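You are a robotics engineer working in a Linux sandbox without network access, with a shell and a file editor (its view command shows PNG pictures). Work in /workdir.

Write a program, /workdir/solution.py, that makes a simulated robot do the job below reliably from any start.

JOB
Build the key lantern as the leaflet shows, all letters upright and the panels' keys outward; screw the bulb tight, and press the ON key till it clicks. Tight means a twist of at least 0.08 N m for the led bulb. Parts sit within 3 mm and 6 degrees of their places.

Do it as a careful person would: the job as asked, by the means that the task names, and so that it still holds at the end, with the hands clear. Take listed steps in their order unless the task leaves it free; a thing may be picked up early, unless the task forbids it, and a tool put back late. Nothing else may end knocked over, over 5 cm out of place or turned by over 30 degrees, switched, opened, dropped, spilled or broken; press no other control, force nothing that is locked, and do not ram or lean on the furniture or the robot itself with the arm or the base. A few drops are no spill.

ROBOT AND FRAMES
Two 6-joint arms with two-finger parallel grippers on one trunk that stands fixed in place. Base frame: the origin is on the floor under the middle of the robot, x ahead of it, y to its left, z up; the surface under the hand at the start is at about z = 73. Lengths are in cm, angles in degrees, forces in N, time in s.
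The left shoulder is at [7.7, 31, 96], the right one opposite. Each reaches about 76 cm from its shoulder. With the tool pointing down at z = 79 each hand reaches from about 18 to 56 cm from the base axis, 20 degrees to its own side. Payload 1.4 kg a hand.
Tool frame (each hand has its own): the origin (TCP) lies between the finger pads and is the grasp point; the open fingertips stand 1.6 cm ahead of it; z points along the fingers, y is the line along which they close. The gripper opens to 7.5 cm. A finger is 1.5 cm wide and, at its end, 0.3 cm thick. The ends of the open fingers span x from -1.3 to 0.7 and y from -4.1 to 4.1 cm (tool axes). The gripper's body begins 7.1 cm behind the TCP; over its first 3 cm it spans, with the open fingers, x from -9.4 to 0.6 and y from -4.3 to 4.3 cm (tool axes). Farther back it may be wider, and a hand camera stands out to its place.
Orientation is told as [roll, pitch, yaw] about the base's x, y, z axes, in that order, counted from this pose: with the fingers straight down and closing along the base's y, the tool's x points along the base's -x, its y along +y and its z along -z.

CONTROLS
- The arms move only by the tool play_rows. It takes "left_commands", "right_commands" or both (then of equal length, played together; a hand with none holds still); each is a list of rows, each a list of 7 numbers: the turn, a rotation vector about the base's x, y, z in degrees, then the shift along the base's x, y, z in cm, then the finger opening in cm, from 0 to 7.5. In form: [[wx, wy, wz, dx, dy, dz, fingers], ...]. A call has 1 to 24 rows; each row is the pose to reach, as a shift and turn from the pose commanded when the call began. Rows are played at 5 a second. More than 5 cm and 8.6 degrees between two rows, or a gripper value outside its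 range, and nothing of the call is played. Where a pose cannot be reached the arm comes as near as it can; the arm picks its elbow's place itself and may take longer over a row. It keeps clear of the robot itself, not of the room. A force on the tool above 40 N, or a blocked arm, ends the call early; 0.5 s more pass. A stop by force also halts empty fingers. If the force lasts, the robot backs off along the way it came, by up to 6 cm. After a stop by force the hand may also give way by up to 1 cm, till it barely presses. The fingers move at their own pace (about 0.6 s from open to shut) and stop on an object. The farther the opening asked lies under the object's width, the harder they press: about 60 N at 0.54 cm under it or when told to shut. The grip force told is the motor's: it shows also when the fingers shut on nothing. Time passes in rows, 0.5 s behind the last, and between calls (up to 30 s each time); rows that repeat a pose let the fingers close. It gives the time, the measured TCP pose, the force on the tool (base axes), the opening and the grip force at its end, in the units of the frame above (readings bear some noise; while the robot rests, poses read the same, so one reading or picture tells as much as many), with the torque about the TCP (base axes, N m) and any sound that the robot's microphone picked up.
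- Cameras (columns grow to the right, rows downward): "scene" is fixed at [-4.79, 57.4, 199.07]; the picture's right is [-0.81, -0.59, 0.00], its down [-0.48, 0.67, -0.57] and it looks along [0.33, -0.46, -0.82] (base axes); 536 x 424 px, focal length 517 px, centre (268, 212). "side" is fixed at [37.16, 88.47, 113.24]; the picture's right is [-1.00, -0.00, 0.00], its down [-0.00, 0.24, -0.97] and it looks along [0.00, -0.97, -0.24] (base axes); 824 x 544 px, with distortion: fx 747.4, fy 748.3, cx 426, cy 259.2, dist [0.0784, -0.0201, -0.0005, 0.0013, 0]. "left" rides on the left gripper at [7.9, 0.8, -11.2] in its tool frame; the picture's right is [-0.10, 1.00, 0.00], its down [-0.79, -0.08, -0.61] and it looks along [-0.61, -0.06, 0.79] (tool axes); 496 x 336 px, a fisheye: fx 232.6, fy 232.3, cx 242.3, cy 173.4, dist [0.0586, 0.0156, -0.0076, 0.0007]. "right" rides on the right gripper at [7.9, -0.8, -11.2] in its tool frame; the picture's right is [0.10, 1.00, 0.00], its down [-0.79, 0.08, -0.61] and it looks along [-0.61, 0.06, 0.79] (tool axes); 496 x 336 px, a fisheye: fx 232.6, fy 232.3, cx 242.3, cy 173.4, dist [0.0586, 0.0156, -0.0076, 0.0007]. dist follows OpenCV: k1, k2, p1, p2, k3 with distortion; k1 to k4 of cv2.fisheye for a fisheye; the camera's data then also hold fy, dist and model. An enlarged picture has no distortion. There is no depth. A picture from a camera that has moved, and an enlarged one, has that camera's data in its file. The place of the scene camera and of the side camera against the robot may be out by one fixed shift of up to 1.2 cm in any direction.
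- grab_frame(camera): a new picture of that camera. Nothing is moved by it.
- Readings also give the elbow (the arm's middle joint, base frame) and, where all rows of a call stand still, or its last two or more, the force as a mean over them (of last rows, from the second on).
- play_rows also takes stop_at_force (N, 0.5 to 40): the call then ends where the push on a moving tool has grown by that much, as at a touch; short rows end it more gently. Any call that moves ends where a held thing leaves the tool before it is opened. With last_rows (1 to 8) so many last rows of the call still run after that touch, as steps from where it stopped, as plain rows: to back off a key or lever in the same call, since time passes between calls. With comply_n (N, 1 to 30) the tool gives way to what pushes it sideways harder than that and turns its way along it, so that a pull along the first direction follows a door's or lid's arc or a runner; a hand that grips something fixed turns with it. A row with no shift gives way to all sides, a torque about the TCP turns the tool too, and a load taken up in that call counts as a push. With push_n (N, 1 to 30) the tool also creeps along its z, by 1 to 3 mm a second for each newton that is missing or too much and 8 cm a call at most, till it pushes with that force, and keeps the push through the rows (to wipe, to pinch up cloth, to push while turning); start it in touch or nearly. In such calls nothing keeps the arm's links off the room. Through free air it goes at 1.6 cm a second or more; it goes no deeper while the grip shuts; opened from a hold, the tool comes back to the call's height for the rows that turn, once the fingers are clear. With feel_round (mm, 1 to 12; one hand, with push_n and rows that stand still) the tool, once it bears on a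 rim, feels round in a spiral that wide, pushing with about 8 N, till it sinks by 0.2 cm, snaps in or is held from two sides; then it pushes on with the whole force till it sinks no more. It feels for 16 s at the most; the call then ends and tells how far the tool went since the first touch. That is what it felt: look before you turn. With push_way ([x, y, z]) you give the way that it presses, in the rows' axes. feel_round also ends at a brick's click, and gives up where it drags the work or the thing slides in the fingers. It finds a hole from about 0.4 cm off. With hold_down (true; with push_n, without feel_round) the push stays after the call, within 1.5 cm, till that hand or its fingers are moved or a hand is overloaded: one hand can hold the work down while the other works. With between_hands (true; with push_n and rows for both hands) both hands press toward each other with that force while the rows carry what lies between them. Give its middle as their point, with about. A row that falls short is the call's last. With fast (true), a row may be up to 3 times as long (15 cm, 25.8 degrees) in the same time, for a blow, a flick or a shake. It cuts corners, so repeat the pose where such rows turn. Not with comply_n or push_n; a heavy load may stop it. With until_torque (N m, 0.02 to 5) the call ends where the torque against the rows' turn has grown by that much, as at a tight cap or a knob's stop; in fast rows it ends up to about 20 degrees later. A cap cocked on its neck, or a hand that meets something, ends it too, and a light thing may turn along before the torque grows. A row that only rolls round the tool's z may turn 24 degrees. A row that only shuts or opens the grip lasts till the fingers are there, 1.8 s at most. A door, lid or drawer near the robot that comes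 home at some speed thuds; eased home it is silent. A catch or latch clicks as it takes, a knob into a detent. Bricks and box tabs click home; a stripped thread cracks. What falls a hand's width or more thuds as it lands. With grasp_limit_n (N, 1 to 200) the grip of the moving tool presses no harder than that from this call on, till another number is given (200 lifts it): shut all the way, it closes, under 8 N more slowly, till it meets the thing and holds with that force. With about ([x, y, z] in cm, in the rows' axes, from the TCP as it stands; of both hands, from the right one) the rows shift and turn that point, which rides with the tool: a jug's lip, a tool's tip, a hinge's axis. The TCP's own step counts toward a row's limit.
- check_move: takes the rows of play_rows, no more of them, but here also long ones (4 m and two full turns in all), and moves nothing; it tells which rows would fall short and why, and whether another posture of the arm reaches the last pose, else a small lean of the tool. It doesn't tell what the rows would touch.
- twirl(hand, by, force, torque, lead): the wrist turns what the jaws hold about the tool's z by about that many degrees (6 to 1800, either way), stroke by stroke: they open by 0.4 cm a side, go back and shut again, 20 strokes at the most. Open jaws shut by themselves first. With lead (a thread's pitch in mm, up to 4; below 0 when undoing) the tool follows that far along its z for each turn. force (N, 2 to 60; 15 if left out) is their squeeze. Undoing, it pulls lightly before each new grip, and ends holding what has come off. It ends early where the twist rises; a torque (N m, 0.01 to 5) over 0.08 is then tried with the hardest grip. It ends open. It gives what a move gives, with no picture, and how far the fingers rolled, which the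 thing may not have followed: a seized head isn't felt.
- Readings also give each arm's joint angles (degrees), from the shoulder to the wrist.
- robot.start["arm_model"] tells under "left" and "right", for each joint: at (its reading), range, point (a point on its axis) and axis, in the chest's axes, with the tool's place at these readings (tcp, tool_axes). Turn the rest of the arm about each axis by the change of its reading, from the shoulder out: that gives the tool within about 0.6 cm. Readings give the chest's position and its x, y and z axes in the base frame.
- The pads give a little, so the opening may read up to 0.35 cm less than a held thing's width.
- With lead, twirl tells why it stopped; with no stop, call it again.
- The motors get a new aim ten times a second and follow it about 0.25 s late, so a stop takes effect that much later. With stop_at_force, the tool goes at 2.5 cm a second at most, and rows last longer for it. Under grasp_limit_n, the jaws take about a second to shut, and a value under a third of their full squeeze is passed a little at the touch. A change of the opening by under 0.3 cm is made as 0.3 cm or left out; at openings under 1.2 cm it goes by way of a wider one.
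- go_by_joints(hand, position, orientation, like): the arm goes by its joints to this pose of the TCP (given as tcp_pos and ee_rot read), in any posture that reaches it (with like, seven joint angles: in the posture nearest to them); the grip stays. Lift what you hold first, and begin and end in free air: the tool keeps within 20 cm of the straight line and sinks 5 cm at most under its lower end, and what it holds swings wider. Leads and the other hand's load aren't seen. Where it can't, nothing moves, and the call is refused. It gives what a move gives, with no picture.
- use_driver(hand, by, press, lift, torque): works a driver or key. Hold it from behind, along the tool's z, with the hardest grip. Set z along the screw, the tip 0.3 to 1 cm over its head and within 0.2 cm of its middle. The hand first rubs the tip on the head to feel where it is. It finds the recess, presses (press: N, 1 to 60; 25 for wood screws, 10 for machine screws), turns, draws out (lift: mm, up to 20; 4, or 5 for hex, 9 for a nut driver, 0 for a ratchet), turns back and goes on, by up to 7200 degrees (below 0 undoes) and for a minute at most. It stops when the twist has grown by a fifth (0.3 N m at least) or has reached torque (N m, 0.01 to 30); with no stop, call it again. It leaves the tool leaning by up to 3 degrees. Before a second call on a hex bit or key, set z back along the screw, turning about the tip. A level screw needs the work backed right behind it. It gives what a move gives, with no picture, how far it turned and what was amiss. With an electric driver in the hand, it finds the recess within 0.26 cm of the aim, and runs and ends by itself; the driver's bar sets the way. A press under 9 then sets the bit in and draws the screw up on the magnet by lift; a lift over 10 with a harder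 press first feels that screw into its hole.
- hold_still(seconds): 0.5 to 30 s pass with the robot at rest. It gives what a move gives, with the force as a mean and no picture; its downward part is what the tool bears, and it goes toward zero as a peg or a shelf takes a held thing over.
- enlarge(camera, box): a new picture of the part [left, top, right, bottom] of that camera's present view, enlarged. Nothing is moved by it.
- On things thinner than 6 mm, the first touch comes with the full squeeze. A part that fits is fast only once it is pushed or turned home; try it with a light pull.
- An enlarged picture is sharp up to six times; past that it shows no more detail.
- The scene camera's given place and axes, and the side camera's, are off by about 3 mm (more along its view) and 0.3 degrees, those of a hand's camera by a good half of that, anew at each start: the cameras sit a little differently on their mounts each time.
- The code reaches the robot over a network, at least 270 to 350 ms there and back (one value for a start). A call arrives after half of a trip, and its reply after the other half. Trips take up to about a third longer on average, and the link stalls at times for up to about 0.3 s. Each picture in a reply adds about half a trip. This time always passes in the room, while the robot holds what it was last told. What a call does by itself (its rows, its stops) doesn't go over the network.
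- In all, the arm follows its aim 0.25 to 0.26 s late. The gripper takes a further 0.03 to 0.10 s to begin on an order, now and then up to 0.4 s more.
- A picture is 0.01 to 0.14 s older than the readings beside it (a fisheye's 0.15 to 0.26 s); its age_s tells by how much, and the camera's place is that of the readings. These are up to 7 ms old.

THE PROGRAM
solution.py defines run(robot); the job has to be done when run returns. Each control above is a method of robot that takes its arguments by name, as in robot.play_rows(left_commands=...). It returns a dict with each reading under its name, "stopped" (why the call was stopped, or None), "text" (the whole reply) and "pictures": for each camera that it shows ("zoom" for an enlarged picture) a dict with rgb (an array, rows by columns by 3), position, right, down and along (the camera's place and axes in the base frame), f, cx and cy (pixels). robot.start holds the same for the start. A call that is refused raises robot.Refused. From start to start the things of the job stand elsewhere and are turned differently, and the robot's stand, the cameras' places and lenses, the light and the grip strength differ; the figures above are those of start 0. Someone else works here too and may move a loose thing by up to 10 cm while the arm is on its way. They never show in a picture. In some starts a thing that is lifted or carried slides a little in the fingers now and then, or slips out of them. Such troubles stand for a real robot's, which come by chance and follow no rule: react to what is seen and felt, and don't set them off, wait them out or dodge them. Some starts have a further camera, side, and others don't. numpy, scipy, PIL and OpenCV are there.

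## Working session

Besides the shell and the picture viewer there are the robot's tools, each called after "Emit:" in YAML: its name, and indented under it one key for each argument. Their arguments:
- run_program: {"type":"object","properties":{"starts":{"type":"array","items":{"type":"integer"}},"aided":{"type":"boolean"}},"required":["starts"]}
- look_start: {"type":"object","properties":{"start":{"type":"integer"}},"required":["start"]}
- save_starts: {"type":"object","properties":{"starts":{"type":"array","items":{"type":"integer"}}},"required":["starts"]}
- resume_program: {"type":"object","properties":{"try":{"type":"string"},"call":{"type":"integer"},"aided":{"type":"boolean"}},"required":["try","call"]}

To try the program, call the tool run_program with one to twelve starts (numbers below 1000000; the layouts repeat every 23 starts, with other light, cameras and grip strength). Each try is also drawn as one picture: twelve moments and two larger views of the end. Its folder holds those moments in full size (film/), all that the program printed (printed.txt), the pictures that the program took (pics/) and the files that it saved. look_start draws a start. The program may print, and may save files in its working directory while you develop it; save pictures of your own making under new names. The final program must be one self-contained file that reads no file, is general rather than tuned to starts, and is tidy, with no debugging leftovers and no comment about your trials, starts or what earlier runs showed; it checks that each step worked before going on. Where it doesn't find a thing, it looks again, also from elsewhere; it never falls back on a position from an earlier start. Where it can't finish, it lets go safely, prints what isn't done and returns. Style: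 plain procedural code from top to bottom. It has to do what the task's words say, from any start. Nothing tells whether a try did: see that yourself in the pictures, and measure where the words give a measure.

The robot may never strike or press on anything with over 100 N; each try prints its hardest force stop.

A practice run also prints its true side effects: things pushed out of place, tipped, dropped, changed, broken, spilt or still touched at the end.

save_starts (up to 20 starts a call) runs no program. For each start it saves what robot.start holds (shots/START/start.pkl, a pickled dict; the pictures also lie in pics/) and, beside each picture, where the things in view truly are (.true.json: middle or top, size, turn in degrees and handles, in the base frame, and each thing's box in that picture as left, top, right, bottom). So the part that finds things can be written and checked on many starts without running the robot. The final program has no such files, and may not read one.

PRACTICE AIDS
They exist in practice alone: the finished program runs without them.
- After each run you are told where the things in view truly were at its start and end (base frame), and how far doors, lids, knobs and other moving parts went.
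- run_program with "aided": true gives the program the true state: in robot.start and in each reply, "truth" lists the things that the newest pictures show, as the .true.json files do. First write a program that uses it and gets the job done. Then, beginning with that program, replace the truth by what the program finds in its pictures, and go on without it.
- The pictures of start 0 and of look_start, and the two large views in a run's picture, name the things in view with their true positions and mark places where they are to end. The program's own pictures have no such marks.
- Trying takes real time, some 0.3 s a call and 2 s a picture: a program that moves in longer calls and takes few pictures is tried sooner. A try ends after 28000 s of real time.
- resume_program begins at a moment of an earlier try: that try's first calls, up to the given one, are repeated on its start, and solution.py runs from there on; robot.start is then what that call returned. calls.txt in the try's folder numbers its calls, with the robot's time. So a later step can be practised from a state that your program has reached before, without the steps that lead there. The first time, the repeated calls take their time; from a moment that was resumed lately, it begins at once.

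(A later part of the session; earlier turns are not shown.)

```bash
cd /workdir; sed -n 1500,1960p /tmp/s.py
```

```text
        else:
            quality = identify(view, name, resting(name))
            if quality > least and name in RACKED:
                view = close_view(name, carry(turn(z=110 * attempt + 130), [(-0.5, -0.4, 1)])[0])
                quality = refit(view, name, 1.5, 0.2) + 0.03
            if quality > least and share_shown(view, name) > 0.6 - 0.06 * attempt:
                if name not in STANDING:
                    lay_down(name)
                return
            if quality > 0.5:
                continue
        if attempt % 2:
            forget(name)
            if not search(photograph(view["hand"]), name):
                find([name], nearer_hand(middle))
    raise Trouble(f"cannot make out how the {name} lies")


def stripe(view, name, quarter):
    """How surely one face of a post shows the dark stripe of a groove, or below zero that it shows none."""
    face = where(name) @ quarter
    points = carry(face, [(0.9, y, z) for y in (-0.58, 0, 0.58) for z in np.linspace(3, 10.8, 12)])
    left, middle, right = np.log(sampled(view, view["rgb"], points)[:, 1] + 8.0).reshape(3, -1)
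    seen = in_sight(view["hand"], points, skip=[name]).reshape(3, -1).all(0)
    facing = unit(where(CAMERAS[view["hand"]])[:3, 3] - points.mean(0)) @ face[:3, 0]
    return (facing > 0.25) * np.clip((np.minimum(left, right) - middle) / 0.2 - 0.5, -1, 1)[seen].sum()


def rack_view(board, side):
    """A close picture of a board's rack from its front and one side, with all in it fitted."""
    for _ in range(3):
        view = close_view(board, where(board)[:3, :3] @ (side, -0.6, 1))
        if confirm(view, [board] + children(board), 0.55):
            return view
        examine(board)
    raise Trouble(f"cannot make out the rack on the {board}")


def read_posts():
    """Looks which way the posts' grooves face."""
    stripes = np.zeros((4, 4))
    for side in (-0.5, 0.5):
        view = rack_view("post board", side)
        stripes += [[stripe(view, name, quarter) for quarter in QUARTERS] for name in POSTS]
    for name, scores in zip(POSTS, stripes + np.roll(stripes, -1, 1)):
        assume(name, "post board", world.poses[name] @ QUARTERS[np.argmax(scores + (6, 0, 0, 0))], 0.7, 0.1)


def read_panels():
    """Looks which way the panels' keys face, and which two panels are red."""
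    hand, redness = rack_view("panel board", 0)["hand"], {}
    for name in PANELS:
        view, saved, pose = photograph(hand, middle_of(name) + (0, 0, 2), 6), snapshot(), where(name)
        lead = recognise(view, name, pose @ QUARTERS[::2], 0.7, 0.1, "panel board")[2]
        if lead < 8:
            restore(saved)
        keys = carry(where(name), [(x, -0.8, z) for x in (-2.9, -1, 1, 2.9) for z in (5.5, 7.5, 8.1)])
        redness[name] = np.average(tones_at(view, keys)[:, 0], weights=0.01 + in_sight(hand, keys, skip=[name]))
    world.notes["red"] = sorted(PANELS, key=redness.get)[2:]


# ---------------------------------------------------------------- choosing grips and places

def pinches(name, width, points, spins, tilts, depths, gaps, force, leans=(np.eye(4),), beside=()):
    """Tool poses on a thing. Its points lie at a depth along the fingers, which tilt about their closing line.

    A hand may also come leaning against such a pose, and the thing then turns into line as it is taken.
    """
    poses = products(points, turn(z=spins), turn(y=-np.asarray(tilts)), DOWN, shift(z=-np.asarray(depths)))
    costs = np.resize(8 * (np.asarray(depths) - depths[0]), len(poses))
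    balls, own = hand_balls(width + 0.3), scene_of([(shift(), item) for item in (*SHAPES[name]["bounds"], *beside)])
    free = clearance(carry(poses, balls[:, :3]), balls[:, 3], own) > (-1 if name == "bulb" else 0.1)
    return SimpleNamespace(width=width, force=force, poses=poses[free], costs=costs[free], gaps=gaps, leans=np.array(leans))


FLIPS = turn(x=[0, 180])
GRIPS = {
    "plinth": pinches("plinth", 2.6, shift(z=1.55), range(0, 360, 20), (0, 10, 20), (1.1,), (0.9,), 200),
    "keycap": pinches("keycap", 1.75, shift(z=0.7) @ np.r_[QUARTERS, turn(x=(90, -90))], (0,), range(-176, 180, 8), (1.1, 1.35),
                      (0.7, 0.4), 30, products(turn(x=range(-21, 22, 7)), turn(z=range(-28, 29, 7)))),
    "bulb": pinches("bulb", 3.5, products(turn(z=range(0, 360, 15)), turn(x=(0, -20, 20, -40, 40))), (0,), range(-138, 140, 12),
                    (0.4, 0.9), (0.9, 0.5), 25),
    "tube": pinches("tube", 5.0, products(FLIPS, shift(z=(2.6, 1))), range(0, 360, 15), range(-30, 130, 10), (0,),
                    (1.1, 0.6), 25, turn(z=(0, -12, 12, -22, 22))),
    "post": pinches("post 1", 1.8, shift(z=(9.7, 8.9)), range(0, 360, 90), range(-96, 97, 6), (0.3, 1.0), (0.8,), 50,
                    turn(x=(0, -4, 4, -8, 8))),
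    "panel": pinches("panel 1", 0.41, shift((-2, -1, 0, 1, 2), 0, 9.9), (0, 180), range(-10, 66, 5), (0.6,), (0.8,), 50,
                     turn(x=(0, -3, 3, -6, 6, -9, 9)), [(x, 0, 6, 0.9, 0.9, 6.2, 0) for x in (-5, 5)]),
    "frame": pinches("frame", 2.7, products(QUARTERS, shift((-1.5, 0, 1.5), 4.95, 0.7)), (0, 180), range(-14, 50, 7),
                     (1.15, 1.4), (0.8, 0.5), 200),
    "roof": pinches("roof", 1.8, shift(z=2.05), range(0, 360, 15), range(-16, 50, 8), (0.8, 1.1), (0.8,), 50)}
GRIPS["panel"].costs += (3 * np.abs(carry(GRIPS["panel"].poses, [(0, 0, 0.6)])[:, 0, 0])
                         + 0.015 * (tilt_of(GRIPS["panel"].poses @ DOWN) - 30) ** 2)
GRIPS["post"].costs += 20 * (GRIPS["post"].poses[:, 2, 0] > 0.55)
PRESSES = products(shift(z=0.7), QUARTERS, turn(y=range(-20, 21, 5)), DOWN, shift(z=-1.1))  # upright grips on the keycap


def rescues(*kinds):
    """Grips for a fallen thing, with the fingertips a depth past some points. The top is better left to the other hand.

    The open hand may lean about a point's x axis and stand off to one side. The thing turns into line as it is taken.
    """
    columns = []
    for points, tilts, depths, leans, offsets, openings in kinds:
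        poses = products(QUARTERS[::2], turn(y=tilts), DOWN)
        tips = carry(poses, [(0.7, 0, 1.6), (-0.5, 0, 1.6), (-1.3, 0, 0.7)])[..., 2].min(1)
        poses = products(shift(z=-np.asarray(depths)), shift(z=-tips) @ poses)
        shallow = np.repeat(25 * (depths[0] - np.array(depths)), 2 * len(tilts))
        costs = 0.5 * np.abs(leans)[:, None] + 0.25 * tilt_of(poses @ DOWN) + shallow
        tools, openings = products(points, turn(x=leans) @ shift(y=offsets), poses), np.repeat(openings, len(poses))
        costs = np.resize(costs, len(tools)) + 7 * np.maximum(tools[:, 2, 3] - 5.8, 0)
        columns.append((tools, products(points, turn(x=0 * leans), poses), costs, np.resize(openings, len(tools))))
    return SimpleNamespace(**dict(zip(("tools", "poses", "costs", "openings"), map(np.concatenate, zip(*columns)))))


LEANS = np.array([0, 10, -10, 17, -17, 24, -24, 31, -31])
SCOOPS = np.clip(-LEANS / 7, -3.15, 3.15)  # the lower finger then goes just under a panel's edge, and raises it
POST_SIDES = products(shift(z=np.arange(1.2, 11, 1.45)), QUARTERS, turn(y=90))
PANEL_EDGES = np.concatenate([shift(z=5.5) @ turn(y=side) @ shift(np.linspace(-3.8, 3.8, 9), 0, half)
                              for side, half in ((0, 5.5), (90, 4.55), (180, 5.5), (270, 4.55))])
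PANEL_KEYS = products(shift(0, -1.17, 4.59), turn(x=90), QUARTERS[:2], shift((-0.96, 0.96)))  # across all four rows
RESCUES = {"post": rescues((POST_SIDES, range(-45, 46, 15), (0.8, 0.45, 0.15), LEANS, 0, 3.2 + np.abs(LEANS) / 40)),
           "panel": rescues((PANEL_EDGES, range(-50, 51, 10), (0.85,), LEANS, SCOOPS, np.maximum(2 * np.abs(SCOOPS) + 1.2, 2)),
                            (PANEL_KEYS, range(-40, 41, 10), (0.7,), LEANS[:1], 0, 7.5))}

# How high the hand waits over a thing, and lifts it; and from how high the thing is lowered into its place.
RISES = {"plinth": (2.5, 2.5), "keycap": (2.5, 2.5), "bulb": (4, 3), "tube": (6, 8), "post": (5.3, 3.2),
         "panel": (3.8, 13.2), "frame": (2.5, 2.5), "roof": (2.5, 2.5)}

# Where the parts sit on the plinth.
SEATS = {"keycap": shift(*SWITCH, 0.5)[None], "bulb": products(shift(z=5.8), turn(z=range(0, 360, 20))),
         "tube": products(shift(z=4), turn(z=range(0, 360, 20)), FLIPS), "post": products(QUARTERS, shift(-5, -5)),
         "panel": products(QUARTERS, shift(y=-5)), "frame": products(shift(z=11.2), QUARTERS),
         "roof": products(shift(z=12.4), QUARTERS)}


def stops(name, rest, spins=np.eye(4), drawback=0, angles=()):
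    """The poses, some leaning by angles, in which a thing can be let go on a level top to settle into one of its rests."""
    angles, rests, points = np.r_[0, np.repeat(angles, 4)], products(rest, spins), skin(SHAPES[name]["bounds"])
    axes = np.resize(QUARTERS, (len(angles), 4, 4))
    poses, settled = products(axes @ turn(x=angles) @ inverse(axes), rests), np.tile(rests, (len(angles), 1, 1))
    poses[:, 2, 3] += carry(settled, points)[..., 2].min(1) - carry(poses, points)[..., 2].min(1)
    return SimpleNamespace(poses=poses, settled=settled, costs=np.repeat(0.5 * angles, len(rests)), drawback=drawback)


STOPS = {"keycap": [stops("keycap", RESTS["keycap"][0][rest], QUARTERS, drawback, (20, 32))
                    for rest, drawback in ((0, 0), (1, 90), (3, 180))],
         "tube": [stops("tube", RESTS["tube"][0][rest], products(FLIPS, HEADINGS), 10 * rest, (18,)) for rest in (0, 3)],
         "bulb": [stops("bulb", RESTS["bulb"][0][0], HEADINGS)], "panel": [stops("panel 1", shift())],
         "post": [stops("post 1", RESTS["post 1"][0][0], QUARTERS, 0, (8,))],
         **{name: [stops(name, RESTS[name][0][0])] for name in ("frame", "roof")}}


def efforts(hand, tools, rise, opening=None, scene=None, along=False):
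    """How hard it is for an arm to have its tool at each pose and a rise above it, or behind it along the fingers."""
    costs = np.full(tools.shape[:-2], np.inf)
    likely = tools[..., 2, 2] < 0.4 if along else (tools[..., 2, 2] < -0.05) & (np.abs(tools[..., 2, 1]) < 0.56)
    tools = tools[likely]
    (low, margin), (high, other) = reach(hand, tools), reach(hand, backed(tools, rise, along))
    margin = np.minimum(margin, other)
    found = np.where(margin > 2, 50 * np.exp(-np.abs(margin) / 7) + 0.15 * tilt_of(tools @ DOWN), np.inf)
    for joints in (low, high) if scene else ():
        possible = np.isfinite(found)
        if possible.any():
            centres, radii = arm_balls(hand, joints[possible], opening)
            room = clearance(centres, radii * 1.12, scene, 1.5)
            found[possible] += np.where(room > 0.05, 25 * np.exp(-np.abs(room) / 0.4), np.inf)
    costs[likely] = found + 20 * np.abs(tools[:, 2, 1]) * (not along)
    return costs


def takings(name, hand, scene):
    """For each grip, the least cost of taking a thing where it is, and the tool's pose on it and opening for that."""
    grips, rise, costs, ways = GRIPS[kind(name)], RISES[kind(name)][0], [], []
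    for lean, gap in itertools.product(grips.leans, grips.gaps):
        angle = norm(turn_of(lean))
        opening = min(grips.width + 2 * gap + 1.3 * np.sin(np.radians(angle)), 7.5)
        effort = efforts(hand, where(name) @ grips.poses @ lean, rise, opening, scene)
        costs.append(effort + 6 * angle ** 0.6 + 2 * max(abs(yaw_of(lean)) - 15, 0) + 30 * (grips.gaps[0] - gap))
        ways.append((lean, opening))
    leans, openings = (np.array(column)[np.argmin(costs, 0)] for column in zip(*ways))
    return np.min(costs, 0) + grips.costs, grips.poses @ leans, openings


def settings(name, hand, poses, held, rise, scene=None):
    """The costs of letting go of a thing at each pose, held by each grip."""
    grips = GRIPS[kind(name)]
    return efforts(hand, poses[:, None] @ held, rise, grips.width + 2 * grips.gaps[-1], scene)


def regrips(name, hand, goals, scene):
    """The costs of changing a panel's grip and then setting it at each goal, by the side of the hand and the new grip."""
    grips = GRIPS["panel"]
    costs = 12 + grips.costs + settings(name, hand, goals, grips.poses, RISES["panel"][1], scene)
    return np.array([np.where(side * grips.poses[:, 1, 1] > 0, costs, np.inf) for side in (-1, 1)])


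def finishings(name, hand, goals, held, scene=None):
    """The costs of bringing a thing into each goal, held by each grip."""
    costs = settings(name, hand, goals, held, RISES[kind(name)][1], scene)
    if name in PANELS:
        costs = np.minimum(costs, regrips(name, hand, goals, scene).min(-1)[1 * (held[:, 1, 1] > 0)].T)
    return costs


def on_table(points, inset):
    """Whether points lie among the places where things have stood, so that the table is sure to be there."""
    corners = [carry(where(name), skin(SHAPES[name]["bounds"][:1])) for name in SUPPORTS]
    corners += [[middle_of(name) for name in things()], world.notes.get("table", np.zeros((0, 3)))]
    outline = ConvexHull(np.concatenate(corners)[:, :2])
    world.notes["table"] = np.concatenate(corners)[outline.vertices]
    return (points[..., :2] @ outline.equations[:, :2].T + outline.equations[:, 2] < -inset).all(-1)


def free_places(name, poses, gap):
    """Sets resting poses down on what is under them, and tells which are level there and clear of all else."""
    points = carry(poses, skin(SHAPES[name]["bounds"]))
    heights = ground(points + unit(points - points.mean(1, keepdims=True)) * 0.8, name)
    points[..., 2] += heights.max(1, keepdims=True)
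    inward = (points.mean(1, keepdims=True) - points) * (1, 1, 0)
    filled = np.concatenate([points + share * inward for share in np.arange(0, 0.9, 3 / size_of(name))], 1)
    others = scene_of([(where(other), bounds) for other in things() if other != name
                       for bounds in SHAPES[other]["bounds"][other in SUPPORTS[1:]:]])
    level = (np.ptp(heights, axis=1) == 0) & on_table(points.mean(1), min(size_of(name), 5))
    return shift(z=heights.max(1)) @ poses, level & (clearance(filled, 0.0, others) > gap)


def leavings(ways, held):
    """The cost of each way to let go of a thing, held by each grip, as far as a level top alone decides."""
    tools, balls = ways.poses[:, None] @ held, LINK_BALLS[3]
    clear = (tools[..., 2, :3] @ balls[:, :3].T + tools[..., 2, 3:] > 1.25 * balls[:, 3]).all(-1)
    level = (tools[..., 2, 2] < 0) & (np.abs(tools[..., 2, 1]) < 0.56)
    costs = ways.drawback + ways.costs[:, None] + 0.3 * tilt_of(tools @ DOWN) + 100 * np.abs(tools[..., 2, 1])
    return np.where(clear & level, costs, np.inf)


def stopovers(name, ways, hand, held, count=20000):
    """Free poses in which a hand with some grips can let go of a thing, those it then settles into, costs and drawbacks."""
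    places = shift(*random.uniform((26, -55), (62, 45), (3000, 2)).T) @ turn(z=random.uniform(0, 360, 3000))
    places = places[free_places(name, places @ ways.settled[0], 1.5)[1], :2, 3]
    places = shift(*(np.resize(places, (count, 2)) + random.normal(size=(count, 2))).T) @ turn(z=random.uniform(0, 360, count))
    costs = leavings(ways, held)
    pairs = np.argsort(costs, None)[:max(np.isfinite(costs).sum(), 1)]
    way, grip = np.unravel_index(random.choice(pairs, count), costs.shape)
    effort = efforts(hand, shift(z=TABLE) @ places @ ways.poses[way] @ held[grip], 3)
    some = np.argsort(effort + ways.costs[way] + random.uniform(0, 60, count))[:1500]
    settled, free = free_places(name, places[some] @ ways.settled[way[some]], 1.5)
    settled, way = settled[free][:250], way[some][free][:250]
    return settled @ inverse(ways.settled[way]) @ ways.poses[way], settled, ways.costs[way], np.full(len(way), ways.drawback)


def prospects(name, held):
    """For each grip, the cost of the best way to let go of a thing."""
    return np.min([leavings(ways, held).min(0) for ways in STOPS[kind(name)]], 0)


def detours(name, goals, scene, starts):
    """Stopovers for a thing, and for each start (a hand, grips and their costs) the costs of going to a goal by them."""
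    grips, (above, rise) = GRIPS[kind(name)], RISES[kind(name)]
    found = [stopovers(name, ways, hand, held) for ways in STOPS[kind(name)] for hand, held, _ in starts if len(held)]
    poses, settled, leaning, drawbacks = map(np.concatenate, zip(*found))
    entries = [settings(name, hand, poses, held, above, scene) + costs + leaning[:, None] for hand, held, costs in starts]
    some = np.argsort(np.concatenate(entries, 1).min(1, initial=np.inf) + drawbacks + random.uniform(0, 60, len(poses)))[:200]
    poses, settled, held = poses[some], settled[some], grips.poses[random.permutation(len(grips.poses))[:300]]
    take = np.array([settings(name, hand, settled, held, above, scene) for hand in HANDS])
    finish = np.array([settings(name, hand, goals, held, rise, scene).min(0) for hand in HANDS])
    onward = (take + np.minimum(finish, 110 + prospects(name, held))[:, None]).min((0, 2))
    onward += 25 + 0.4 * np.sort(np.minimum(take, 100))[..., :25].mean((0, 2))
    return poses, settled, [entry[some] + onward[:, None] for entry in entries]


def taking(hand, tool, held, opening, askew=False, along=False):
    """A plan: the tool's pose on a thing before and after the fingers shut, and whether it comes along the fingers.

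    A thing that is taken askew needs another grip before it goes into its seat.
    """
    return SimpleNamespace(hand=hand, tool=tool, held=held, opening=opening, askew=askew, along=along)


def failures(tools):
    """A cost for tool poses like those that have just been tried in vain."""
    return sum(20 * (norm((tools - tried)[..., :3, :3], axis=(-2, -1)) < 0.4) for tried in world.notes["tried"])


def plan_rescue(name, goals):
    """How to take a post or panel that lies anyhow, if may be with the hand that is to pass it to the finishing one.

    Where it lies close by other things, a finger may brush past them.
    """
    grips, (frames, sizes) = RESCUES[kind(name)], obstacles(None, [name])
    tools = where(name) @ grips.tools
    raising = tools[:, 2, 3] > (where(name) @ grips.poses)[:, 2, 3] - 0.4
    onward = [min(finishings(name, OTHER[hand], goals, GRIPS[kind(name)].poses, (frames, sizes)).min(), 60) / 4
              for hand in HANDS]
    drawing = [efforts(hand, shift(z=1) @ tools, 5, along=True) / 2 for hand in HANDS]
    for brush in (0, 0.25, 0.5):
        costs, scene = np.full((2, len(tools)), np.inf), (frames, sizes - (brush, brush, 0, 0))
        for (side, hand), opening in itertools.product(enumerate(HANDS), np.unique(grips.openings)):
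            some = raising & (grips.openings == opening)
            costs[side, some] = efforts(hand, shift(z=0.2) @ tools[some], 4, opening, scene, True) + onward[side]
        costs += drawing + grips.costs + failures(tools)
        side, best = np.unravel_index(costs.argmin(), costs.shape)
        if np.isfinite(costs.min()):
            return taking(HANDS[side], grips.tools[best], grips.poses[best], grips.openings[best], True, True)
    raise Trouble(f"no hand can get at the {name}")


def plan_pick(name, goals, direct=True):
    """How to take a thing so as to bring it to a goal most easily, maybe by stopovers."""
    scene, held = obstacles(None, [name]), GRIPS[kind(name)].poses
    costs, tools, openings = map(np.array, zip(*[takings(name, hand, scene) for hand in HANDS]))
    costs += failures(where(name) @ tools)
    totals = np.full(costs.shape, np.inf)
    for side, hand in enumerate(HANDS * direct):
        some = np.argsort(costs[side] + finishings(name, hand, goals, held).min(0))[:200]
        totals[side, some] = costs[side, some] + finishings(name, hand, goals, held[some], scene).min(0)
    if totals.min() > 70 and np.isfinite(costs).any() and (name in LOOSE or not direct):
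        ranks = costs + np.minimum(prospects(name, held), 500) + random.uniform(0, 60, costs.shape)
        able = [np.argsort(row)[:min(np.isfinite(row).sum(), 50)] for row in ranks]
        starts = [(hand, held[able[side]], costs[side, able[side]]) for side, hand in enumerate(HANDS)]
        for side, table in enumerate(detours(name, goals, scene, starts)[2]):
            totals[side, able[side]] = np.minimum(totals[side, able[side]], table.min(0, initial=np.inf))
    if name in RACKED and (world.parents[name] is None or np.isinf(totals.min())):
        return plan_rescue(name, goals)
    if np.isinf(totals.min()):
        raise Trouble(f"no way to bring the {name} to its place")
    side, best = np.unravel_index(totals.argmin(), totals.shape)
    leaning = norm(turn_of(inverse(held[best]) @ tools[side, best])) > 12 or 12 < tilt_of(where(name)) % 90 < 78
    return taking(HANDS[side], tools[side, best], held[best], openings[side, best], name == "keycap" and leaning)


def barriers(name):
    """The fewest loose things and posts that have to go before a hand can get at a loose thing, if that helps."""
    def barred(gone):
        return all(np.isinf(takings(name, hand, obstacles(None, [name, *gone]))[0]).all() for hand in HANDS)

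    distances = {other: norm((middle_of(other) - middle_of(name))[:2]) for other in (*LOOSE, *POSTS)
                 if other != name and known(other) and world.parents[other] in (None, "post board")}
    gone = sorted((other for other in distances if distances[other] < 20), key=distances.get)
    if name not in LOOSE or not barred([]) or barred(gone):
        return []
    for other in gone[::-1]:
        if not barred(set(gone) - {other}):
            gone.remove(other)
    return gone


def meeting(hand, name, tools, costs, opening):
    """Where a hand should hold a thing in the air for the other to come to one of some poses on it, and to which."""
    other, scene, held = OTHER[hand], obstacles(None, [name]), inverse(world.poses[name])
    width = min(world.arms[hand].width + 2.2, 7.5)
    back = np.array([(0, 0, 0), (0, 0, -2), (0, 0, -4.5)])
    balls, others = hand_balls(width), hand_balls(opening)
    spaces = norm(carry(held @ shift(*back.T), balls[:, :3]).reshape(-1, 1, 3) - carry(tools, others[:, :3])[:, None], axis=-1)
    spaces = (spaces - np.tile(balls[:, 3], len(back))[:, None] - others[:, 3]).min((1, 2))
    costs = costs + np.where(spaces > 1, 60 * np.exp(-np.abs(spaces) / 1.5), np.inf)
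    some = np.argsort(costs)[:200]
    places = shift(*random.uniform((28, -18, 90), (48, 18, 106), (8000, 3)).T)
    poses = places @ turn(*Rotation.random(8000, random).as_rotvec(True).T) @ shift(z=-5.5)
    first = efforts(hand, poses @ held, 5, along=True)
    first[clearance(carry(poses, skin(SHAPES[name]["bounds"])), 0.0, scene) < 3.5] = np.inf
    poses = poses[np.argsort(first + random.uniform(0, 15, len(first)))[:300]]
    holding = efforts(hand, poses @ held, 5, width, scene, True)
    totals = holding[:, None] + efforts(other, poses[:, None] @ tools[some], 5, along=True) + costs[some]
    rows, columns = np.unravel_index(np.argsort(totals, None)[:400], totals.shape)
    poses, some = poses[rows], some[columns]
    totals = holding[rows] + efforts(other, poses @ tools[some], 5, opening, scene, True) + costs[some]
    giving, sizes = arm_balls(hand, reach(hand, poses @ held)[0], 3)
    getting, radii = arm_balls(other, reach(other, poses @ tools[some])[0], 3)
    apart = norm(giving[:, sizes > 2, None] - getting[:, None, radii > 2], axis=-1) - sizes[sizes > 2, None] - radii[radii > 2]
    totals += np.where(apart.min((1, 2)) > 3, 0, np.inf)
    if np.isinf(totals.min()):
        raise Trouble(f"the hands cannot meet at the {name}")
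    return poses[totals.argmin()] @ held, some[totals.argmin()]


def least_pairing(costs, allowed):
    """The pairing of parts (rows) with seats (columns) that costs least, for each table of costs."""
    orders = np.array([order for order in itertools.permutations(range(4)) if allowed[range(4), order].all()])
    totals = np.minimum(costs, 300)[..., range(4), orders].sum(-1)
    return orders[totals.argmin(-1)], totals.min(-1)


def seats_allowed(names):
    """Any post fits any corner. Cream panels go on the switch's side and the back, and red ones on the sides."""
    return np.array([[names is POSTS or (name in world.notes["red"]) == bool(seat % 2) for seat in range(4)] for name in names])


def direct_costs(names, plinths, scene=None):
    """The cost of bringing each of some like parts to each seat in one move, by pose of the plinth."""
    seats, held = SEATS[kind(names[0])], GRIPS[kind(names[0])].poses
    seats, least = seats[::len(seats) // 5 + 1], np.inf
    for hand in HANDS:
        starts = np.array([takings(name, hand, obstacles(None, [name]))[0] for name in names])
        able = random.permutation(np.flatnonzero(starts.min(0) < 70))[:400 if len(plinths) == 1 else 40 * len(names) + 20]
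        ends = finishings(names[0], hand, products(plinths, seats), held[able], scene)
        ends = ends.reshape(len(plinths), 1, len(seats), -1)
        least = np.minimum(least, (starts[:, None, able] + ends).min(-1, initial=np.inf))
    return least


def building_costs(plinths, scene):
    """How hard the rest of the job is with the plinth at each pose."""
    total = least_pairing(direct_costs(POSTS, plinths), seats_allowed(POSTS))[1]
    total = total + least_pairing(direct_costs(PANELS, plinths, scene), seats_allowed(PANELS))[1]
    for name in ("keycap", "tube", "frame", "roof"):
        upright = GRIPS[name].poses[tilt_of(GRIPS[name].poses @ DOWN) < 42]
        upright = upright[random.permutation(len(upright))[:80]]
        ends = np.min([settings(name, hand, plinths @ SEATS[name][0], upright, RISES[name][1]).min(1) for hand in HANDS], 0)
        total = total + np.minimum(np.minimum(direct_costs([name], plinths).min((1, 2)), ends + 30), 300)
    turning = [np.sort(efforts(hand, plinths[:, None] @ SEATS["bulb"] @ DOWN, 3))[:, 4:9].mean(1) for hand in HANDS]
    pressing = [efforts(hand, plinths[:, None] @ SEATS["keycap"] @ PRESSES, 2.5).min(1) for hand in HANDS]
    return total + np.minimum(np.min(turning, 0), 300) + np.minimum(np.min(pressing, 0), 300)


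def building_site():
    """Where the plinth should stand for the arms to reach every seat."""
    now, scene = where("plinth"), obstacles(None, ["plinth"])
    loose = scene_of([(where(name), bounds) for name in things() if name not in STANDING for bounds in SHAPES[name]["bounds"]])
    starts = {hand: takings("plinth", hand, scene)[0] for hand in HANDS}
    best, spread = now, np.array([8, 9, 200])
    for count, racks in ((260, None), (50, obstacles(None, ["plinth", *LOOSE, *POSTS]))):
        x, y, yaw = random.normal(size=(20 * count, 3)).T * spread[:, None]
        poses = shift(best[0, 3] + x, best[1, 3] + y) @ turn(z=yaw_of(best) + yaw) @ RESTS["plinth"][0][0]
        poses, free = free_places("plinth", poses, 1.0)
        poses = np.r_[[now, best], poses[free & (poses[:, 2, 3] < now[2, 3] + 0.5)][:count]]
        moving = [starts[hand] + settings("plinth", hand, poses, GRIPS["plinth"].poses, 2.5) for hand in HANDS]
        crowding = 25 * np.exp(-clearance(carry(poses, skin(SHAPES["plinth"]["bounds"][:1])), 0.0, loose, 8.0) / 2)
        costs = np.where(norm(poses - now, axis=(1, 2)) > 0, np.min(moving, (0, 2)) + 15, 0)
        costs += building_costs(poses, racks) + crowding
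        best, spread = poses[costs.argmin()], np.array([1.5, 1.5, 8])
    return best


# ---------------------------------------------------------------- taking and putting

# For each part: the height over its seat at which it first meets something, the height under which it is
# surely guided, and the force that pushes it home.
FITS = {"keycap": (0.5, 0.25, 2), "bulb": (0.5, 0.3, 2), "tube": (0.8, 0.4, 5), "post": (2.0, 1.55, 6),
        "panel": (12.35, 10.8, 3), "frame": (1.15, 0.6, 6), "roof": (0.7, 0.35, 3)}
THREAD, PITCH = 0.9, 0.3  # how far the bulb screws down, and how far in one turn


def glance(hand, name):
    """Measures a thing that stands still, and those round it, from where the hand is. Returns the quality."""
    view = photograph(hand, middle_of(name), size_of(name) + 3)
    review(view, name)
    quality = refit(view, name, 0.4, 0.05)
    if name == "keycap":
        read_letters(view)
    return quality


def gripping(hand, name):
    """Whether the fingers stand as far apart as a thing is wide. A panel may also be held across all its keys."""
    widths = [GRIPS[kind(name)].width] + [7.3] * (name in PANELS)
    return any(max(width - 0.5, 0.2) < world.arms[hand].width < width + 0.3 for width in widths)


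def check_hold(hand, name):
    """Measures how a thing sits in the fingers, where it may slide. Tells whether it and the plinth were made out."""
```

```bash
cd /workdir; sed -n 1960,2520p /tmp/s.py
```

```text
    """Measures how a thing sits in the fingers, where it may slide. Tells whether it and the plinth were made out."""
    if not gripping(hand, name):
        raise Trouble(f"the {name} is not in the fingers")
    view = photograph(hand, (middle_of(name) + where(name)[:3, 3]) / 2, size_of(name) + 5)
    utmost = (0.4, 15, 0.5) if kind(name) in ("keycap", "post", "panel") else 15  # the pads keep flat sides in line
    quality = refit(view, name, (0.2, 0.8, 0.3), (0.08, 0.01, 0.08), where(hand), utmost)
    return "plinth" in review(view) and quality > 0.45


def foot_of(name):
    """Points round the lowest part of a thing."""
    points = carry(where(name), skin(np.array(SHAPES[name]["bounds"]) + (0, 0, 0, 0.1, 0.1, 0.1, 0)))
    return points[points[:, 2] < points[:, 2].min() + 1.5]


def foot_doubt(name):
    """How unsure the place of a thing's foot over the plinth is, and the level direction in which it is surest."""
    moves = (adjoint(shift(*-foot_of(name).mean(0))) @ (sensitivity(name) - sensitivity("plinth")))[3:5]
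    doubts, ways = np.linalg.eigh(moves @ world.covariance @ moves.T)
    return np.sqrt(doubts[1]), np.r_[ways[:, 0], 0]


def second_look(hand, name):
    """Measures with the other hand's camera how a thing hangs over the plinth. Tells whether the plinth is in its place."""
    other, found = OTHER[hand], True
    angle, length = (8, 0.1) if name == "bulb" else ((1, 5, 2), (0.4, 0.05, 0.4))
    loosen(name, angle, length, where(hand))
    check_hold(hand, name)
    for look in range(3):
        doubt, way = foot_doubt(name)
        if look and doubt < 0.1 or not found:
            break
        target = (middle_of(name) + foot_of(name).mean(0)) / 2
        try:
            go_and_view(other, target, 19 + size_of(name), np.outer((1, -1), way) + (0, 0, 0.7), foot_of(name))
        except Trouble:
            break
        view = photograph(other, target, 7 + size_of(name))
        found, before = "plinth" in review(view), snapshot()
        swings = where(hand) @ shift(z=0.5) @ turn(y=range(-45, 46, 15)) @ shift(z=-0.5) @ world.poses[name]
        quality, evidence = match(view, [name])
        near = snapshot() if quality > 0.5 else before
        restore(before)
        result = recognise(view, name, swings, angle, length, hand)
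        if result[0] < 0.55 or result[1] < 1.1 * evidence + (3 if quality > 0.6 else 1.5):
            restore(near)
    park(other)
    return found


def tool_for(name, pose):
    """The tool's pose that has a held thing at a pose."""
    return pose @ inverse(world.poses[name])


def go_to(hand, tool, opening=None):
    joints, margin = reach(hand, tool)
    if margin < 0:
        raise Trouble(f"the {hand} arm cannot reach")
    if not children(OTHER[hand]):
        park(OTHER[hand])
    travel(hand, joints, opening)


def close_on(name, plan, force):
    """Closes the fingers on a thing, which turns into line with them."""
    hand = plan.hand
    fingers(hand, 0, force)
    off = inverse(where(name) @ plan.tool) @ where(hand)
    if not gripping(hand, name):
        fingers(hand, plan.opening)
        lift(hand, RISES[kind(name)][0], plan.along)
        raise Trouble(f"the fingers missed the {name}")
    if world.parents[name] not in HANDS:
        world.notes["origin"] = world.parents[name], world.poses[name]
    world.notes.update(askew=plan.askew, tried=[])
    held = plan.held @ shift(off[0, 3], 0, off[2, 3]) @ turn(y=turn_of(off)[1])
    assume(name, hand, inverse(held), (0.7, 2, 1.5), (0.15, 0.05, 0.15), where(hand))


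def grip(name, plan, force):
    """Comes to a thing as planned and grips it."""
    hand, above = plan.hand, RISES[kind(name)][0]
    world.notes["tried"].append(where(name) @ plan.tool)
    go_to(hand, backed(where(name) @ plan.tool, above, plan.along), plan.opening)
    look_round(hand, name)
    for height in (0.6 * above, 0):
        before = where(name)
        shown = in_sight(hand, carry(before, skin(SHAPES[name]["bounds"])), skip=[name]).mean() > 0.4
        gone = glance(hand, name) < 0.5 and shown
        if gone or name != "bulb" and norm(turn_of(inverse(before) @ where(name))[:2 + (name != "tube")]) > 8:
            raise Trouble(f"the {name} is not as it was")
        settle(hand, backed(where(name) @ plan.tool, height, plan.along))
    if norm((where(name) @ plan.tool - where(hand))[:3, 3]) > 0.9:
        lift(hand, above, plan.along)
        raise Trouble(f"the {hand} hand does not get to the {name}")
    close_on(name, plan, force)


def take(name, plan):
    """Grips a thing as planned and lifts it, out of its seat if it is in one."""
    above, rise = RISES[kind(name)]
    if world.parents[name] == "plinth":
        above = max(above, rise - misfit(name, SEATS[kind(name)][0])[2, 3])
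    grip(name, plan, GRIPS[kind(name)].force)
    lift(plan.hand, above + 2 * plan.along)
    check_hold(plan.hand, name)


def let_go(hand, name, parent, pose, angle, length):
    """Opens the fingers and lifts the hand off a thing, which settles into about a pose on a parent."""
    grips = GRIPS[kind(name)]
    fingers(hand, max(grips.width, world.arms[hand].width) + 2 * grips.gaps[-1])
    assume(name, parent, pose, angle, length)
    lift(hand, RISES[kind(name)][0])


def lower(hand, name, pose):
    """Brings a held thing down until it stands at a pose."""
    go_to(hand, tool_for(name, shift(z=RISES[kind(name)][0]) @ pose))
    look_round(hand, name)
    check_hold(hand, name)
    settle(hand, tool_for(name, shift(z=0.7) @ pose))
    straight(hand, tool_for(name, shift(z=-0.15) @ pose), 0.3)


def put_down(hand, name, pose, settled, parent=None):
    """Sets a held thing down and looks how it has come to rest."""
    lower(hand, name, where(parent) @ pose)
    let_go(hand, name, parent, settled, (0.1, 0.1, 2) if name == "plinth" else 4, (0.3, 0.3, 0.05))
    examine(name)


def regrip(hand, name, held):
    """Stands a panel on the table, lets the loosened fingers turn to another grip while they steady it, and lifts it."""
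    poses = stopovers(name, STOPS["panel"][0], hand, held[None])[0]
    turning = between(inverse(world.poses[name]), held, np.linspace(0, 1, 4))
    costs = settings(name, hand, poses, turning, RISES["panel"][0], obstacles(None, [name])).sum(1)
    if not np.isfinite(costs).any():
        raise Trouble(f"no place to change the grip on the {name}")
    pose = poses[costs.argmin()]
    lower(hand, name, pose)
    fingers(hand, 1.3)
    assume(name, None, shift(*where(name)[:2, 3], pose[2, 3]) @ turn(z=yaw_of(where(name))), 1, 0.2)
    straight(hand, where(name) @ held)
    close_on(name, taking(hand, held, held, 2), GRIPS["panel"].force)
    lift(hand, RISES["panel"][0])
    check_hold(hand, name)


def read_grooves(view, name):
    """Turns a held post's believed pose by its stripes, and then maybe end for end. Returns how clear both are."""
    stripes = np.array([stripe(view, name, quarter) for quarter in QUARTERS])
    stripes -= np.roll(stripes, 2)
    scores = np.minimum(stripes, np.roll(stripes, -1))
    poses = where(name) @ QUARTERS[scores.argmax()] @ LIKENESSES["post"][[0, 7]]
    return min(scores.max(), recognise(view, name, poses, 1, 0.1, world.parents[name])[2])


def show(hand, name):
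    """Holds a panel's front or two faces of a post before the other hand's camera, until it is clear which way round it is."""
    other, sides = OTHER[hand], np.array([(0, -1, 0)]) if name in PANELS else unit(square(1, 0))
    for _ in range(5):
        tools = camera_tools(other, (0, 0, 5.5), 24, sides, 0.25, 400)
        ways = unit((tools @ world.poses[CAMERAS[other]])[:, :3, 3] - (0, 0, 5.5))
        blocked = (ways @ inverse(world.poses[name])[:3, 2] < -0.3) | (name in POSTS) & (np.abs(ways[:, :2]).min(1) < 0.5)
        tool, best = meeting(hand, name, tools, np.where(blocked, np.inf, 0), 7.5)
        go_to(hand, tool)
        go_to(other, where(name) @ tools[best], 7.5)
        view, saved = photograph(other, middle_of(name), size_of(name) + 3), snapshot()
        quality, _, lead = recognise(view, name, where(name) @ LIKENESSES[kind(name)], 4, 0.4, hand)
        if quality < 0.55:
            restore(saved)
        elif (lead if name in PANELS else read_grooves(view, name)) > 4:
            return
    raise Trouble(f"cannot make out how the {name} is held")


def hand_over(hand, name, goals):
    """Passes a post or panel to the other hand, in a grip that takes it to a goal, or else in one to pass it back."""
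    other, grips, spares = OTHER[hand], GRIPS[kind(name)], RESCUES[kind(name)]
    if world.arms[hand].width < 7:  # a panel that is held across its keys has been seen from the front
        show(hand, name)
    straight_on = np.flatnonzero((norm(spares.tools - spares.poses, axis=(1, 2)) < 0.01) & (spares.openings < 7))
    held, opening = np.r_[grips.poses, spares.poses[straight_on]], grips.width + 2.2
    costs = grips.costs + finishings(name, other, goals, grips.poses, obstacles(None, [name])).min(0)
    tool, best = meeting(hand, name, held, np.r_[costs, 120 + spares.costs[straight_on]], opening)
    go_to(hand, tool)
    check_hold(hand, name)
    grip(name, taking(other, held[best], held[best], opening, best >= len(costs), True), grips.force)
    fingers(hand, world.arms[hand].width + 2.2)
    lift(hand, 4.5, True)
    park(hand)
    check_hold(other, name)


def misfit(name, seat):
    """A thing's pose against a seat, in the plinth's axes about the seat."""
    centre = shift(*seat[:3, 3])
    return inverse(where("plinth") @ centre) @ where(name) @ inverse(seat) @ centre


def offsets(name, seat):
    """How far the lowest points of a thing lie from their places in a seat, in the plinth's axes."""
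    points = skin(SHAPES[name]["bounds"])
    points = points[carry(seat, points)[:, 2] < carry(seat, points)[:, 2].min() + 0.1]
    return carry(inverse(where("plinth")) @ where(name), points) - carry(seat, points)


def seat_of(name, seats):
    """The seat that a thing sits in, if any."""
    for seat in seats if known(name) and world.parents[name] == "plinth" else ():
        off, angles = offsets(name, seat), turn_of(misfit(name, seat))
        if name in ("bulb", "tube"):
            off, angles = misfit(name, seat)[None, :3, 3], tilt_of(misfit(name, seat))
            off[:, 2] -= np.clip(off[:, 2], -THREAD * (name == "bulb"), 0)
        if norm(off.mean(0)[:2]) < 0.45 and np.abs(off[:, 2]).max() < 0.33 and norm(angles) < 5 + 10 * (name == "bulb"):
            return seat
    return None


def bear(hand, name, seat, heights, down, aside=(0, 0)):
    """Leads a held thing through heights over its seat, while it pushes down and aside. Returns the height it has."""
    poses = where("plinth") @ shift(z=heights) @ seat
    path, margin = reach(hand, tool_for(name, poses))
    if margin.min() < 0:
        raise Trouble(f"the {hand} arm cannot reach")
    forces = np.c_[np.broadcast_to(aside, (len(path), 2)), -np.broadcast_to(down, len(path))] @ where("plinth")[:3, :3].T
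    pushes = [give(hand, path[-1], force, poses[-1][:3, 3]) for force in forces]
    play(hand, aims_for(hand, path) + bearing(hand, path[-1]) + pushes)
    if not gripping(hand, name):
        raise Trouble(f"the {name} is not in the fingers")
    return offsets(name, seat)[:, 2].max()


def enter(hand, name, seat, stray):
    """Brings a held thing from above into the mouth of its seat, aiming a little astray. Tells whether it got in."""
    first, guided, _ = FITS[kind(name)]
    aim = shift(*random.normal(size=2) * stray) @ seat
    for height in (0.8, 0.5):
        if not check_hold(hand, name) and not stray:
            return False
        settle(hand, tool_for(name, where("plinth") @ shift(z=first + height) @ aim), 0.12)
    heights = np.r_[np.linspace(first + 0.35, guided - 0.2, 5 + int(4 * (first - guided))), np.full(3, guided - 0.2)]
    height = bear(hand, name, aim, heights, np.r_[np.zeros(len(heights) - 4), 0.3, 0.7, 1, 1])
    for tries in range(3):
        renew_slack(hand, np.full(6, 6))
        check_hold(hand, name)
        off = offsets(name, seat)
        if height < guided - 0.2 or off[:, 2].max() < guided:
            return norm(off[:, :2], axis=1).max() < 0.8
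        if tries == 2 or height > guided + 1.1 or name == "bulb":
            return False
        nudges = np.outer((0.4, 0.7, 1, 1.3, 1.6, 1.8, 1, 0, 0), -unit(off.mean(0)[:2]))
        height = bear(hand, name, seat, np.full(len(nudges), guided - 0.2), 1.0, nudges)


def rocking(force, count):
    """Level forces that circle twice, growing and fading."""
    turns = np.linspace(0, 4 * np.pi, count)
    return force * np.sin(turns / 4)[:, None] * np.c_[np.cos(turns), np.sin(turns)]


def sink(hand, name, seat):
    """Pushes a held thing down its seat, rocking it where it sticks. Tells whether it got home."""
    force, height, sticking = FITS[kind(name)][2], offsets(name, seat)[:, 2].max(), 0
    while sticking < 3:
        goal = max(height - 2.8, 0)
        if sticking:
            height = bear(hand, name, seat, np.full(17, goal), force, rocking(1.2, 17))
        else:
            heights = np.r_[np.linspace(height, goal, 2 + int(1.5 * height - 1.5 * goal)), np.full(4 * (goal == 0), goal)]
            height = bear(hand, name, seat, heights, np.where(heights > 0, 0.7, force))
        if goal == 0 and height < 0.3:
            relax(hand)
            return height > (-1.0 if name in RACKED else -0.55) and norm(offsets(name, seat).mean(0)[:2]) < 0.65
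        sticking = sticking + 1 if height > goal + 1 or goal == 0 else 0
    return False


def insert(hand, name, seat):
    """Lowers a held thing into a seat, pushes it home and lets go."""
    go_to(hand, tool_for(name, where("plinth") @ shift(z=RISES[kind(name)][1]) @ seat))
    lowest = None
    for attempt in range(6):
        if (attempt % 2 or attempt == 0 and name in PANELS or name == "bulb") and not second_look(hand, name):
            if lowest is not None:  # the thing has caught in its seat, and the plinth hangs on it
                straight(hand, lowest, 0.5)
                let_go(hand, name, "plinth", seat, 0.7, 0.08)
            raise Trouble("the plinth is not as it was")
        try:
            if enter(hand, name, seat, 0.03 * attempt) and sink(hand, name, seat):
                return let_go(hand, name, "plinth", seat, 0.7, 0.08)
        finally:
            if name in children(hand) and gripping(hand, name):
                height = offsets(name, seat)[:, 2].min()
                lowest = where(hand) if height < FITS[kind(name)][1] + 0.1 else None
                lift(hand, max(RISES[kind(name)][1] - height, 0))
    raise Trouble(f"the {name} does not go into its place")


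def deliver(hand, name, seats, direct):
    """Takes a held thing into the easiest of some seats, or on the way there to a stopover or the other hand."""
    held, goals, scene = inverse(world.poses[name])[None], where("plinth") @ seats, obstacles(None, [name])
    costs = finishings(name, hand, goals, held, scene)[:, 0] + (0 if direct and not world.notes["askew"] else np.inf)
    if name in RACKED and direct and np.isinf(costs.min()):
        return hand_over(hand, name, goals)
    for _ in range(4 if np.isinf(costs.min()) else int(costs.min() > 60 and name in LOOSE)):
        poses, settled, (totals,) = detours(name, goals, scene, [(hand, held, 0)])
        if totals.min(initial=np.inf) < costs.min():
            return put_down(hand, name, poses[totals.argmin()], settled[totals.argmin()])
    if not np.isfinite(costs.min()):
        raise Trouble(f"the {hand} hand finds no place for the {name}")
    if name in PANELS:
        changes = regrips(name, hand, goals, scene)[int(held[0, 1, 1] > 0), costs.argmin()]
        if np.isclose(changes.min(), costs.min()):
            regrip(hand, name, GRIPS["panel"].poses[changes.argmin()])
    insert(hand, name, seats[costs.argmin()])


def move(name, seats, direct=True):
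    """Moves a thing once: into a seat, or to a stopover on the way there. Returns the hand that did it."""
    if world.parents[name] not in HANDS:
        take(name, plan_pick(name, where("plinth") @ seats, direct))
    hand = world.parents[name]
    deliver(hand, name, seats, direct)
    return hand


def put_back(hand, name):
    """Sets a held thing down where it was taken."""
    parent, pose = world.notes["origin"]
    put_down(hand, name, pose, pose, parent)


# ---------------------------------------------------------------- the snap and the screw

def press_key():
    """Grips the ON key from above where the arm is stiffest, and presses it harder and harder until it clicks."""
    tools, scene, options = where("keycap") @ PRESSES, obstacles(None, ["keycap"]), []
    for hand in HANDS:
        for held, joints, cost in zip(PRESSES, reach(hand, tools)[0], efforts(hand, tools, 2.5, 3.15, scene)):
            sag = give(hand, joints, np.array([0, 0, 1]), middle_of("keycap"))
            options.append((cost + 5 * sag ** 2 @ STIFFNESS, taking(hand, held, held, 3.15)))
    plan = min(options, key=lambda option: option[0])[1]
    grip("keycap", plan, 200)
    seat = inverse(where("plinth")) @ where("keycap")
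    for force in (12, 18, 23, 27, 0, 15, 22, 28):
        forces = np.r_[np.linspace(max(force - 6, 0), force, 4), np.full(9, force)]
        bear(plan.hand, "keycap", seat, np.zeros(13), forces, rocking(1.5, 13))
        clicked = "snap" in world.notes["heard"] or "click" in world.notes["heard"]
        if clicked:
            break
    relax(plan.hand)
    let_go(plan.hand, "keycap", "plinth", seat @ shift(z=-0.05), 0.7, 0.1)
    glance(plan.hand, "keycap")
    if not clicked:
        raise Trouble("the ON key has not clicked")


def turning_tools(height, angles, pitch=PITCH):
    """Upright grips on the bulb, turned clockwise by some angles and down its thread."""
    heights = height - pitch * (angles - angles[0]) / 360
    return where("plinth") @ SEATS["bulb"][0] @ shift(z=heights) @ turn(z=-angles) @ DOWN @ shift(z=-0.3)


def longest_stroke():
    """The hand that can turn the bulb farthest in one go, and the angles of that stroke."""
    angles, scene, strokes = np.arange(0, 720, 8), obstacles(None, ["bulb"]), []
    for hand in HANDS:
        easy = efforts(hand, turning_tools(-THREAD, angles, 0), 4, 5.2, scene) < 25
        strokes += [(hand, angles[first:first + np.argmin(np.r_[easy[first:first + 24], False])]) for first in range(45)]
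    hand, angles = max(strokes, key=lambda stroke: len(stroke[1]))
    if len(angles) < 6:
        raise Trouble("no hand can turn the bulb")
    return hand, angles


def twist(hand, height, angles):
    """Turns the gripped bulb. Returns the torque at the end, or infinity where a torque stopped the turn."""
    path = reach(hand, turning_tools(height, angles))[0]
    push = give(hand, path[-1], np.array([0, 0, -2]), where(hand)[:3, 3])
    aims = aims_for(hand, np.r_[path[1:], path[-1:], path[-1:]]) + push
    return np.inf if play(hand, aims, until_torque=0.25) else world.notes["reply"][f"{hand}_torque"][2]


def screw_bulb():
    """Screws the bulb down stroke by stroke, until it is low and resists a further turn."""
    hand, angles = longest_stroke()
    go_to(hand, turning_tools(3.5, angles)[0], 5.2)
    heights = []
    for _ in range(2500 // (angles[-1] - angles[0])):
        loosen("plinth", (0, 0, 1), (0.1, 0.1, 0))
        loosen("bulb", 0.2, (0.03, 0.03, 0.15))
        if glance(hand, "bulb") < 0.5 or seat_of("bulb", SEATS["bulb"]) is None:
            raise Trouble("the bulb is not in its socket")
        heights.append(misfit("bulb", SEATS["bulb"][0])[2, 3])
        if len(heights) * (angles[-1] - angles[0]) > 900 and heights[-1] > -0.15:
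            break
        settle(hand, turning_tools(heights[-1], angles)[0])
        fingers(hand, 0, 16)
        if not gripping(hand, "bulb"):
            break
        torque = twist(hand, heights[-1], angles[:-1])
        turned = np.interp(yaw_of(turning_tools(0, angles)[0] @ inverse(where(hand))) % 360, (0, 300, 360), (0, 300, 0))
        got, height = angles[0] + turned, heights[-1] - PITCH * turned / 360
        further = twist(hand, height, got + np.array([0, 4, 8, 10])) if torque > 0.12 else 0
        fingers(hand, 5.2)
        drive(hand, reach(hand, shift(z=0.3) @ turning_tools(heights[-1], angles[angles <= got][::-1], 0))[0])
        if further > 0.17 and height < 0.3 - THREAD:
            lift(hand, 4)
            return
    fingers(hand, 5.2)
    lift(hand, 4)
    raise Trouble("the bulb is not tight")


# ---------------------------------------------------------------- the job

FASTENINGS = {"keycap": press_key, "bulb": screw_bulb}


def clear_off(name):
    """Sets aside the loose things that lean on a thing, and then whatever keeps the hands from it."""
    scene = scene_of([(where(name), bounds) for bounds in SHAPES[name]["bounds"]])
    for other in LOOSE:
        if other != name and known(other) and world.parents[other] is None and 3 < tilt_of(where(other)) % 90 < 87:
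            points = carry(where(other), skin(SHAPES[other]["bounds"]))
            points = points[points[:, 2] > ground(points, name) + 0.5]
            if other != "bulb" and clearance(points, 0.0, scene) < 0.3:
                persist(move, other, SEATS[other], False)
    for other in barriers(name):
        persist(move, other, SEATS[kind(other)], False)


def recover(name, afresh):
    """After a mishap: looks for what a hand has lost, maybe puts a loose thing back, and looks anew at the step's things."""
    for hand in HANDS:
        for held in children(hand):
            if not gripping(hand, held):
                seats = [seat for seat in SEATS.get(kind(held), ()) if norm(offsets(held, seat)[:, :2], axis=1).max() < 1.2]
                assume(held, *(("plinth", seats[0]) if seats else world.notes["origin"]), 2, 0.2)
                examine(held)
            elif held in LOOSE and afresh:
                put_back(hand, held)
    for thing in dict.fromkeys([*world.notes["moved"][-1:], "plinth", name]):
        if world.parents.get(thing) not in HANDS:
            examine(thing)


def persist(step, name, *arguments):
    """Tries a step until it has worked, and recovers from each mishap."""
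    patience, mishaps = 10, 0
    while True:
        try:
            if mishaps:
                patience -= 3
                recover(name, mishaps % 2 == 0)
                patience += 2
            return step(name, *arguments)
        except Trouble:
            if patience < 3:
                raise
            mishaps += 1


def at_site():
    off = inverse(world.notes.get("site", shift())) @ where("plinth")
    return norm(off[:3, 3]) < 1.5 and abs(yaw_of(off)) < 8


def place_plinth(name):
    """Moves the plinth to where the arms reach all its seats, unless it stands so already."""
    for _ in range(3):
        if world.parents[name] not in HANDS:
            if not at_site():
                world.notes["site"] = building_site()
            if at_site():
                return
            clear_off(name)
            take(name, plan_pick(name, world.notes["site"][None]))
        site = world.notes["site"]
        if free_places(name, shift(z=-TABLE) @ site[None], 0.3)[1][0]:
            put_down(world.parents[name], name, site, site)
        else:
            put_back(world.parents[name], name)


def install(name, seats):
    """Brings a part into one of some seats by as many moves as it takes, and fastens it."""
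    for _ in range(6):
        seat = seat_of(name, seats)
        if seat is not None:
            assume(name, "plinth", seat if name not in FASTENINGS else world.poses[name], 0.4, 0.05)
            FASTENINGS.get(name, lambda: None)()
            world.placed[name] = seat
            return
        if world.parents[name] not in HANDS:
            clear_off(name)
        hand = move(name, seats)
        if world.parents[name] == "plinth" and (glance(hand, name) < 0.5 or seat_of(name, seats) is None):
            examine(name)
    raise Trouble(f"the {name} does not stay in its place")


def survey(_):
    """Finds all things, and looks closely how each lies."""
    find([*STANDING, *LOOSE])
    for name in ("plinth", *LOOSE):
        examine(name)
    read_posts()
    read_panels()


def build():
    fill_racks()
    persist(survey, "plinth")
    assemble()


def assemble():
    for names in (["keycap"], ["bulb"], ["tube"], POSTS, PANELS, ["frame"], ["roof"]):
        if "bulb" not in world.placed:
            persist(place_plinth, "plinth")
        seats = SEATS[kind(names[0])]
        if len(names) > 1:
            allowed = seats_allowed(names)
            for row, name in enumerate(names):
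                allowed[row] &= [name not in world.placed or np.allclose(seat, world.placed[name]) for seat in seats]
            order = least_pairing(direct_costs(names, where("plinth")[None])[0], allowed)[0]
        for row, name in enumerate(names):
            if name not in world.placed:
                persist(install, name, seats[[order[row]]] if len(names) > 1 else seats)


def withdraw(hand):
    """Sets down what a hand still holds, and takes the hand out of the way."""
    for tries_left in (2, 1, 0):
        try:
            for name in children(hand):
                if gripping(hand, name):
                    put_back(hand, name)
            return park(hand)
        except Trouble as trouble:
            if not tries_left:
                print(f"The {hand} hand is not clear: {trouble}.")


def run(robot):
    wake_up(robot)
    try:
        build()
        print("The lantern is built, the bulb is tight and the ON key has clicked.")
    except Trouble as trouble:
        missing = [name for name in (*LOOSE, *POSTS, *PANELS) if name not in world.placed]
        print(f"Stopped: {trouble}. Not done: {', '.join(missing)}.")
    for hand in HANDS:
        withdraw(hand)
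```

```bash
cd /workdir; python3 dev/build.py; cp solution.py solution_053.py; cp -r src /tmp/src_053; cmp solution.py /tmp/s.py; python3 -m pyflakes solution.py 2>&1 | head; grep -n "open(\|import " solution.py
```

```text
undefined set() lines 2517 long 0
python3.13: No module named pyflakes
7:import itertools
8:from types import SimpleNamespace
10:import cv2
11:import numpy as np
12:from scipy.spatial import ConvexHull
13:from scipy.spatial.transform import Rotation
```

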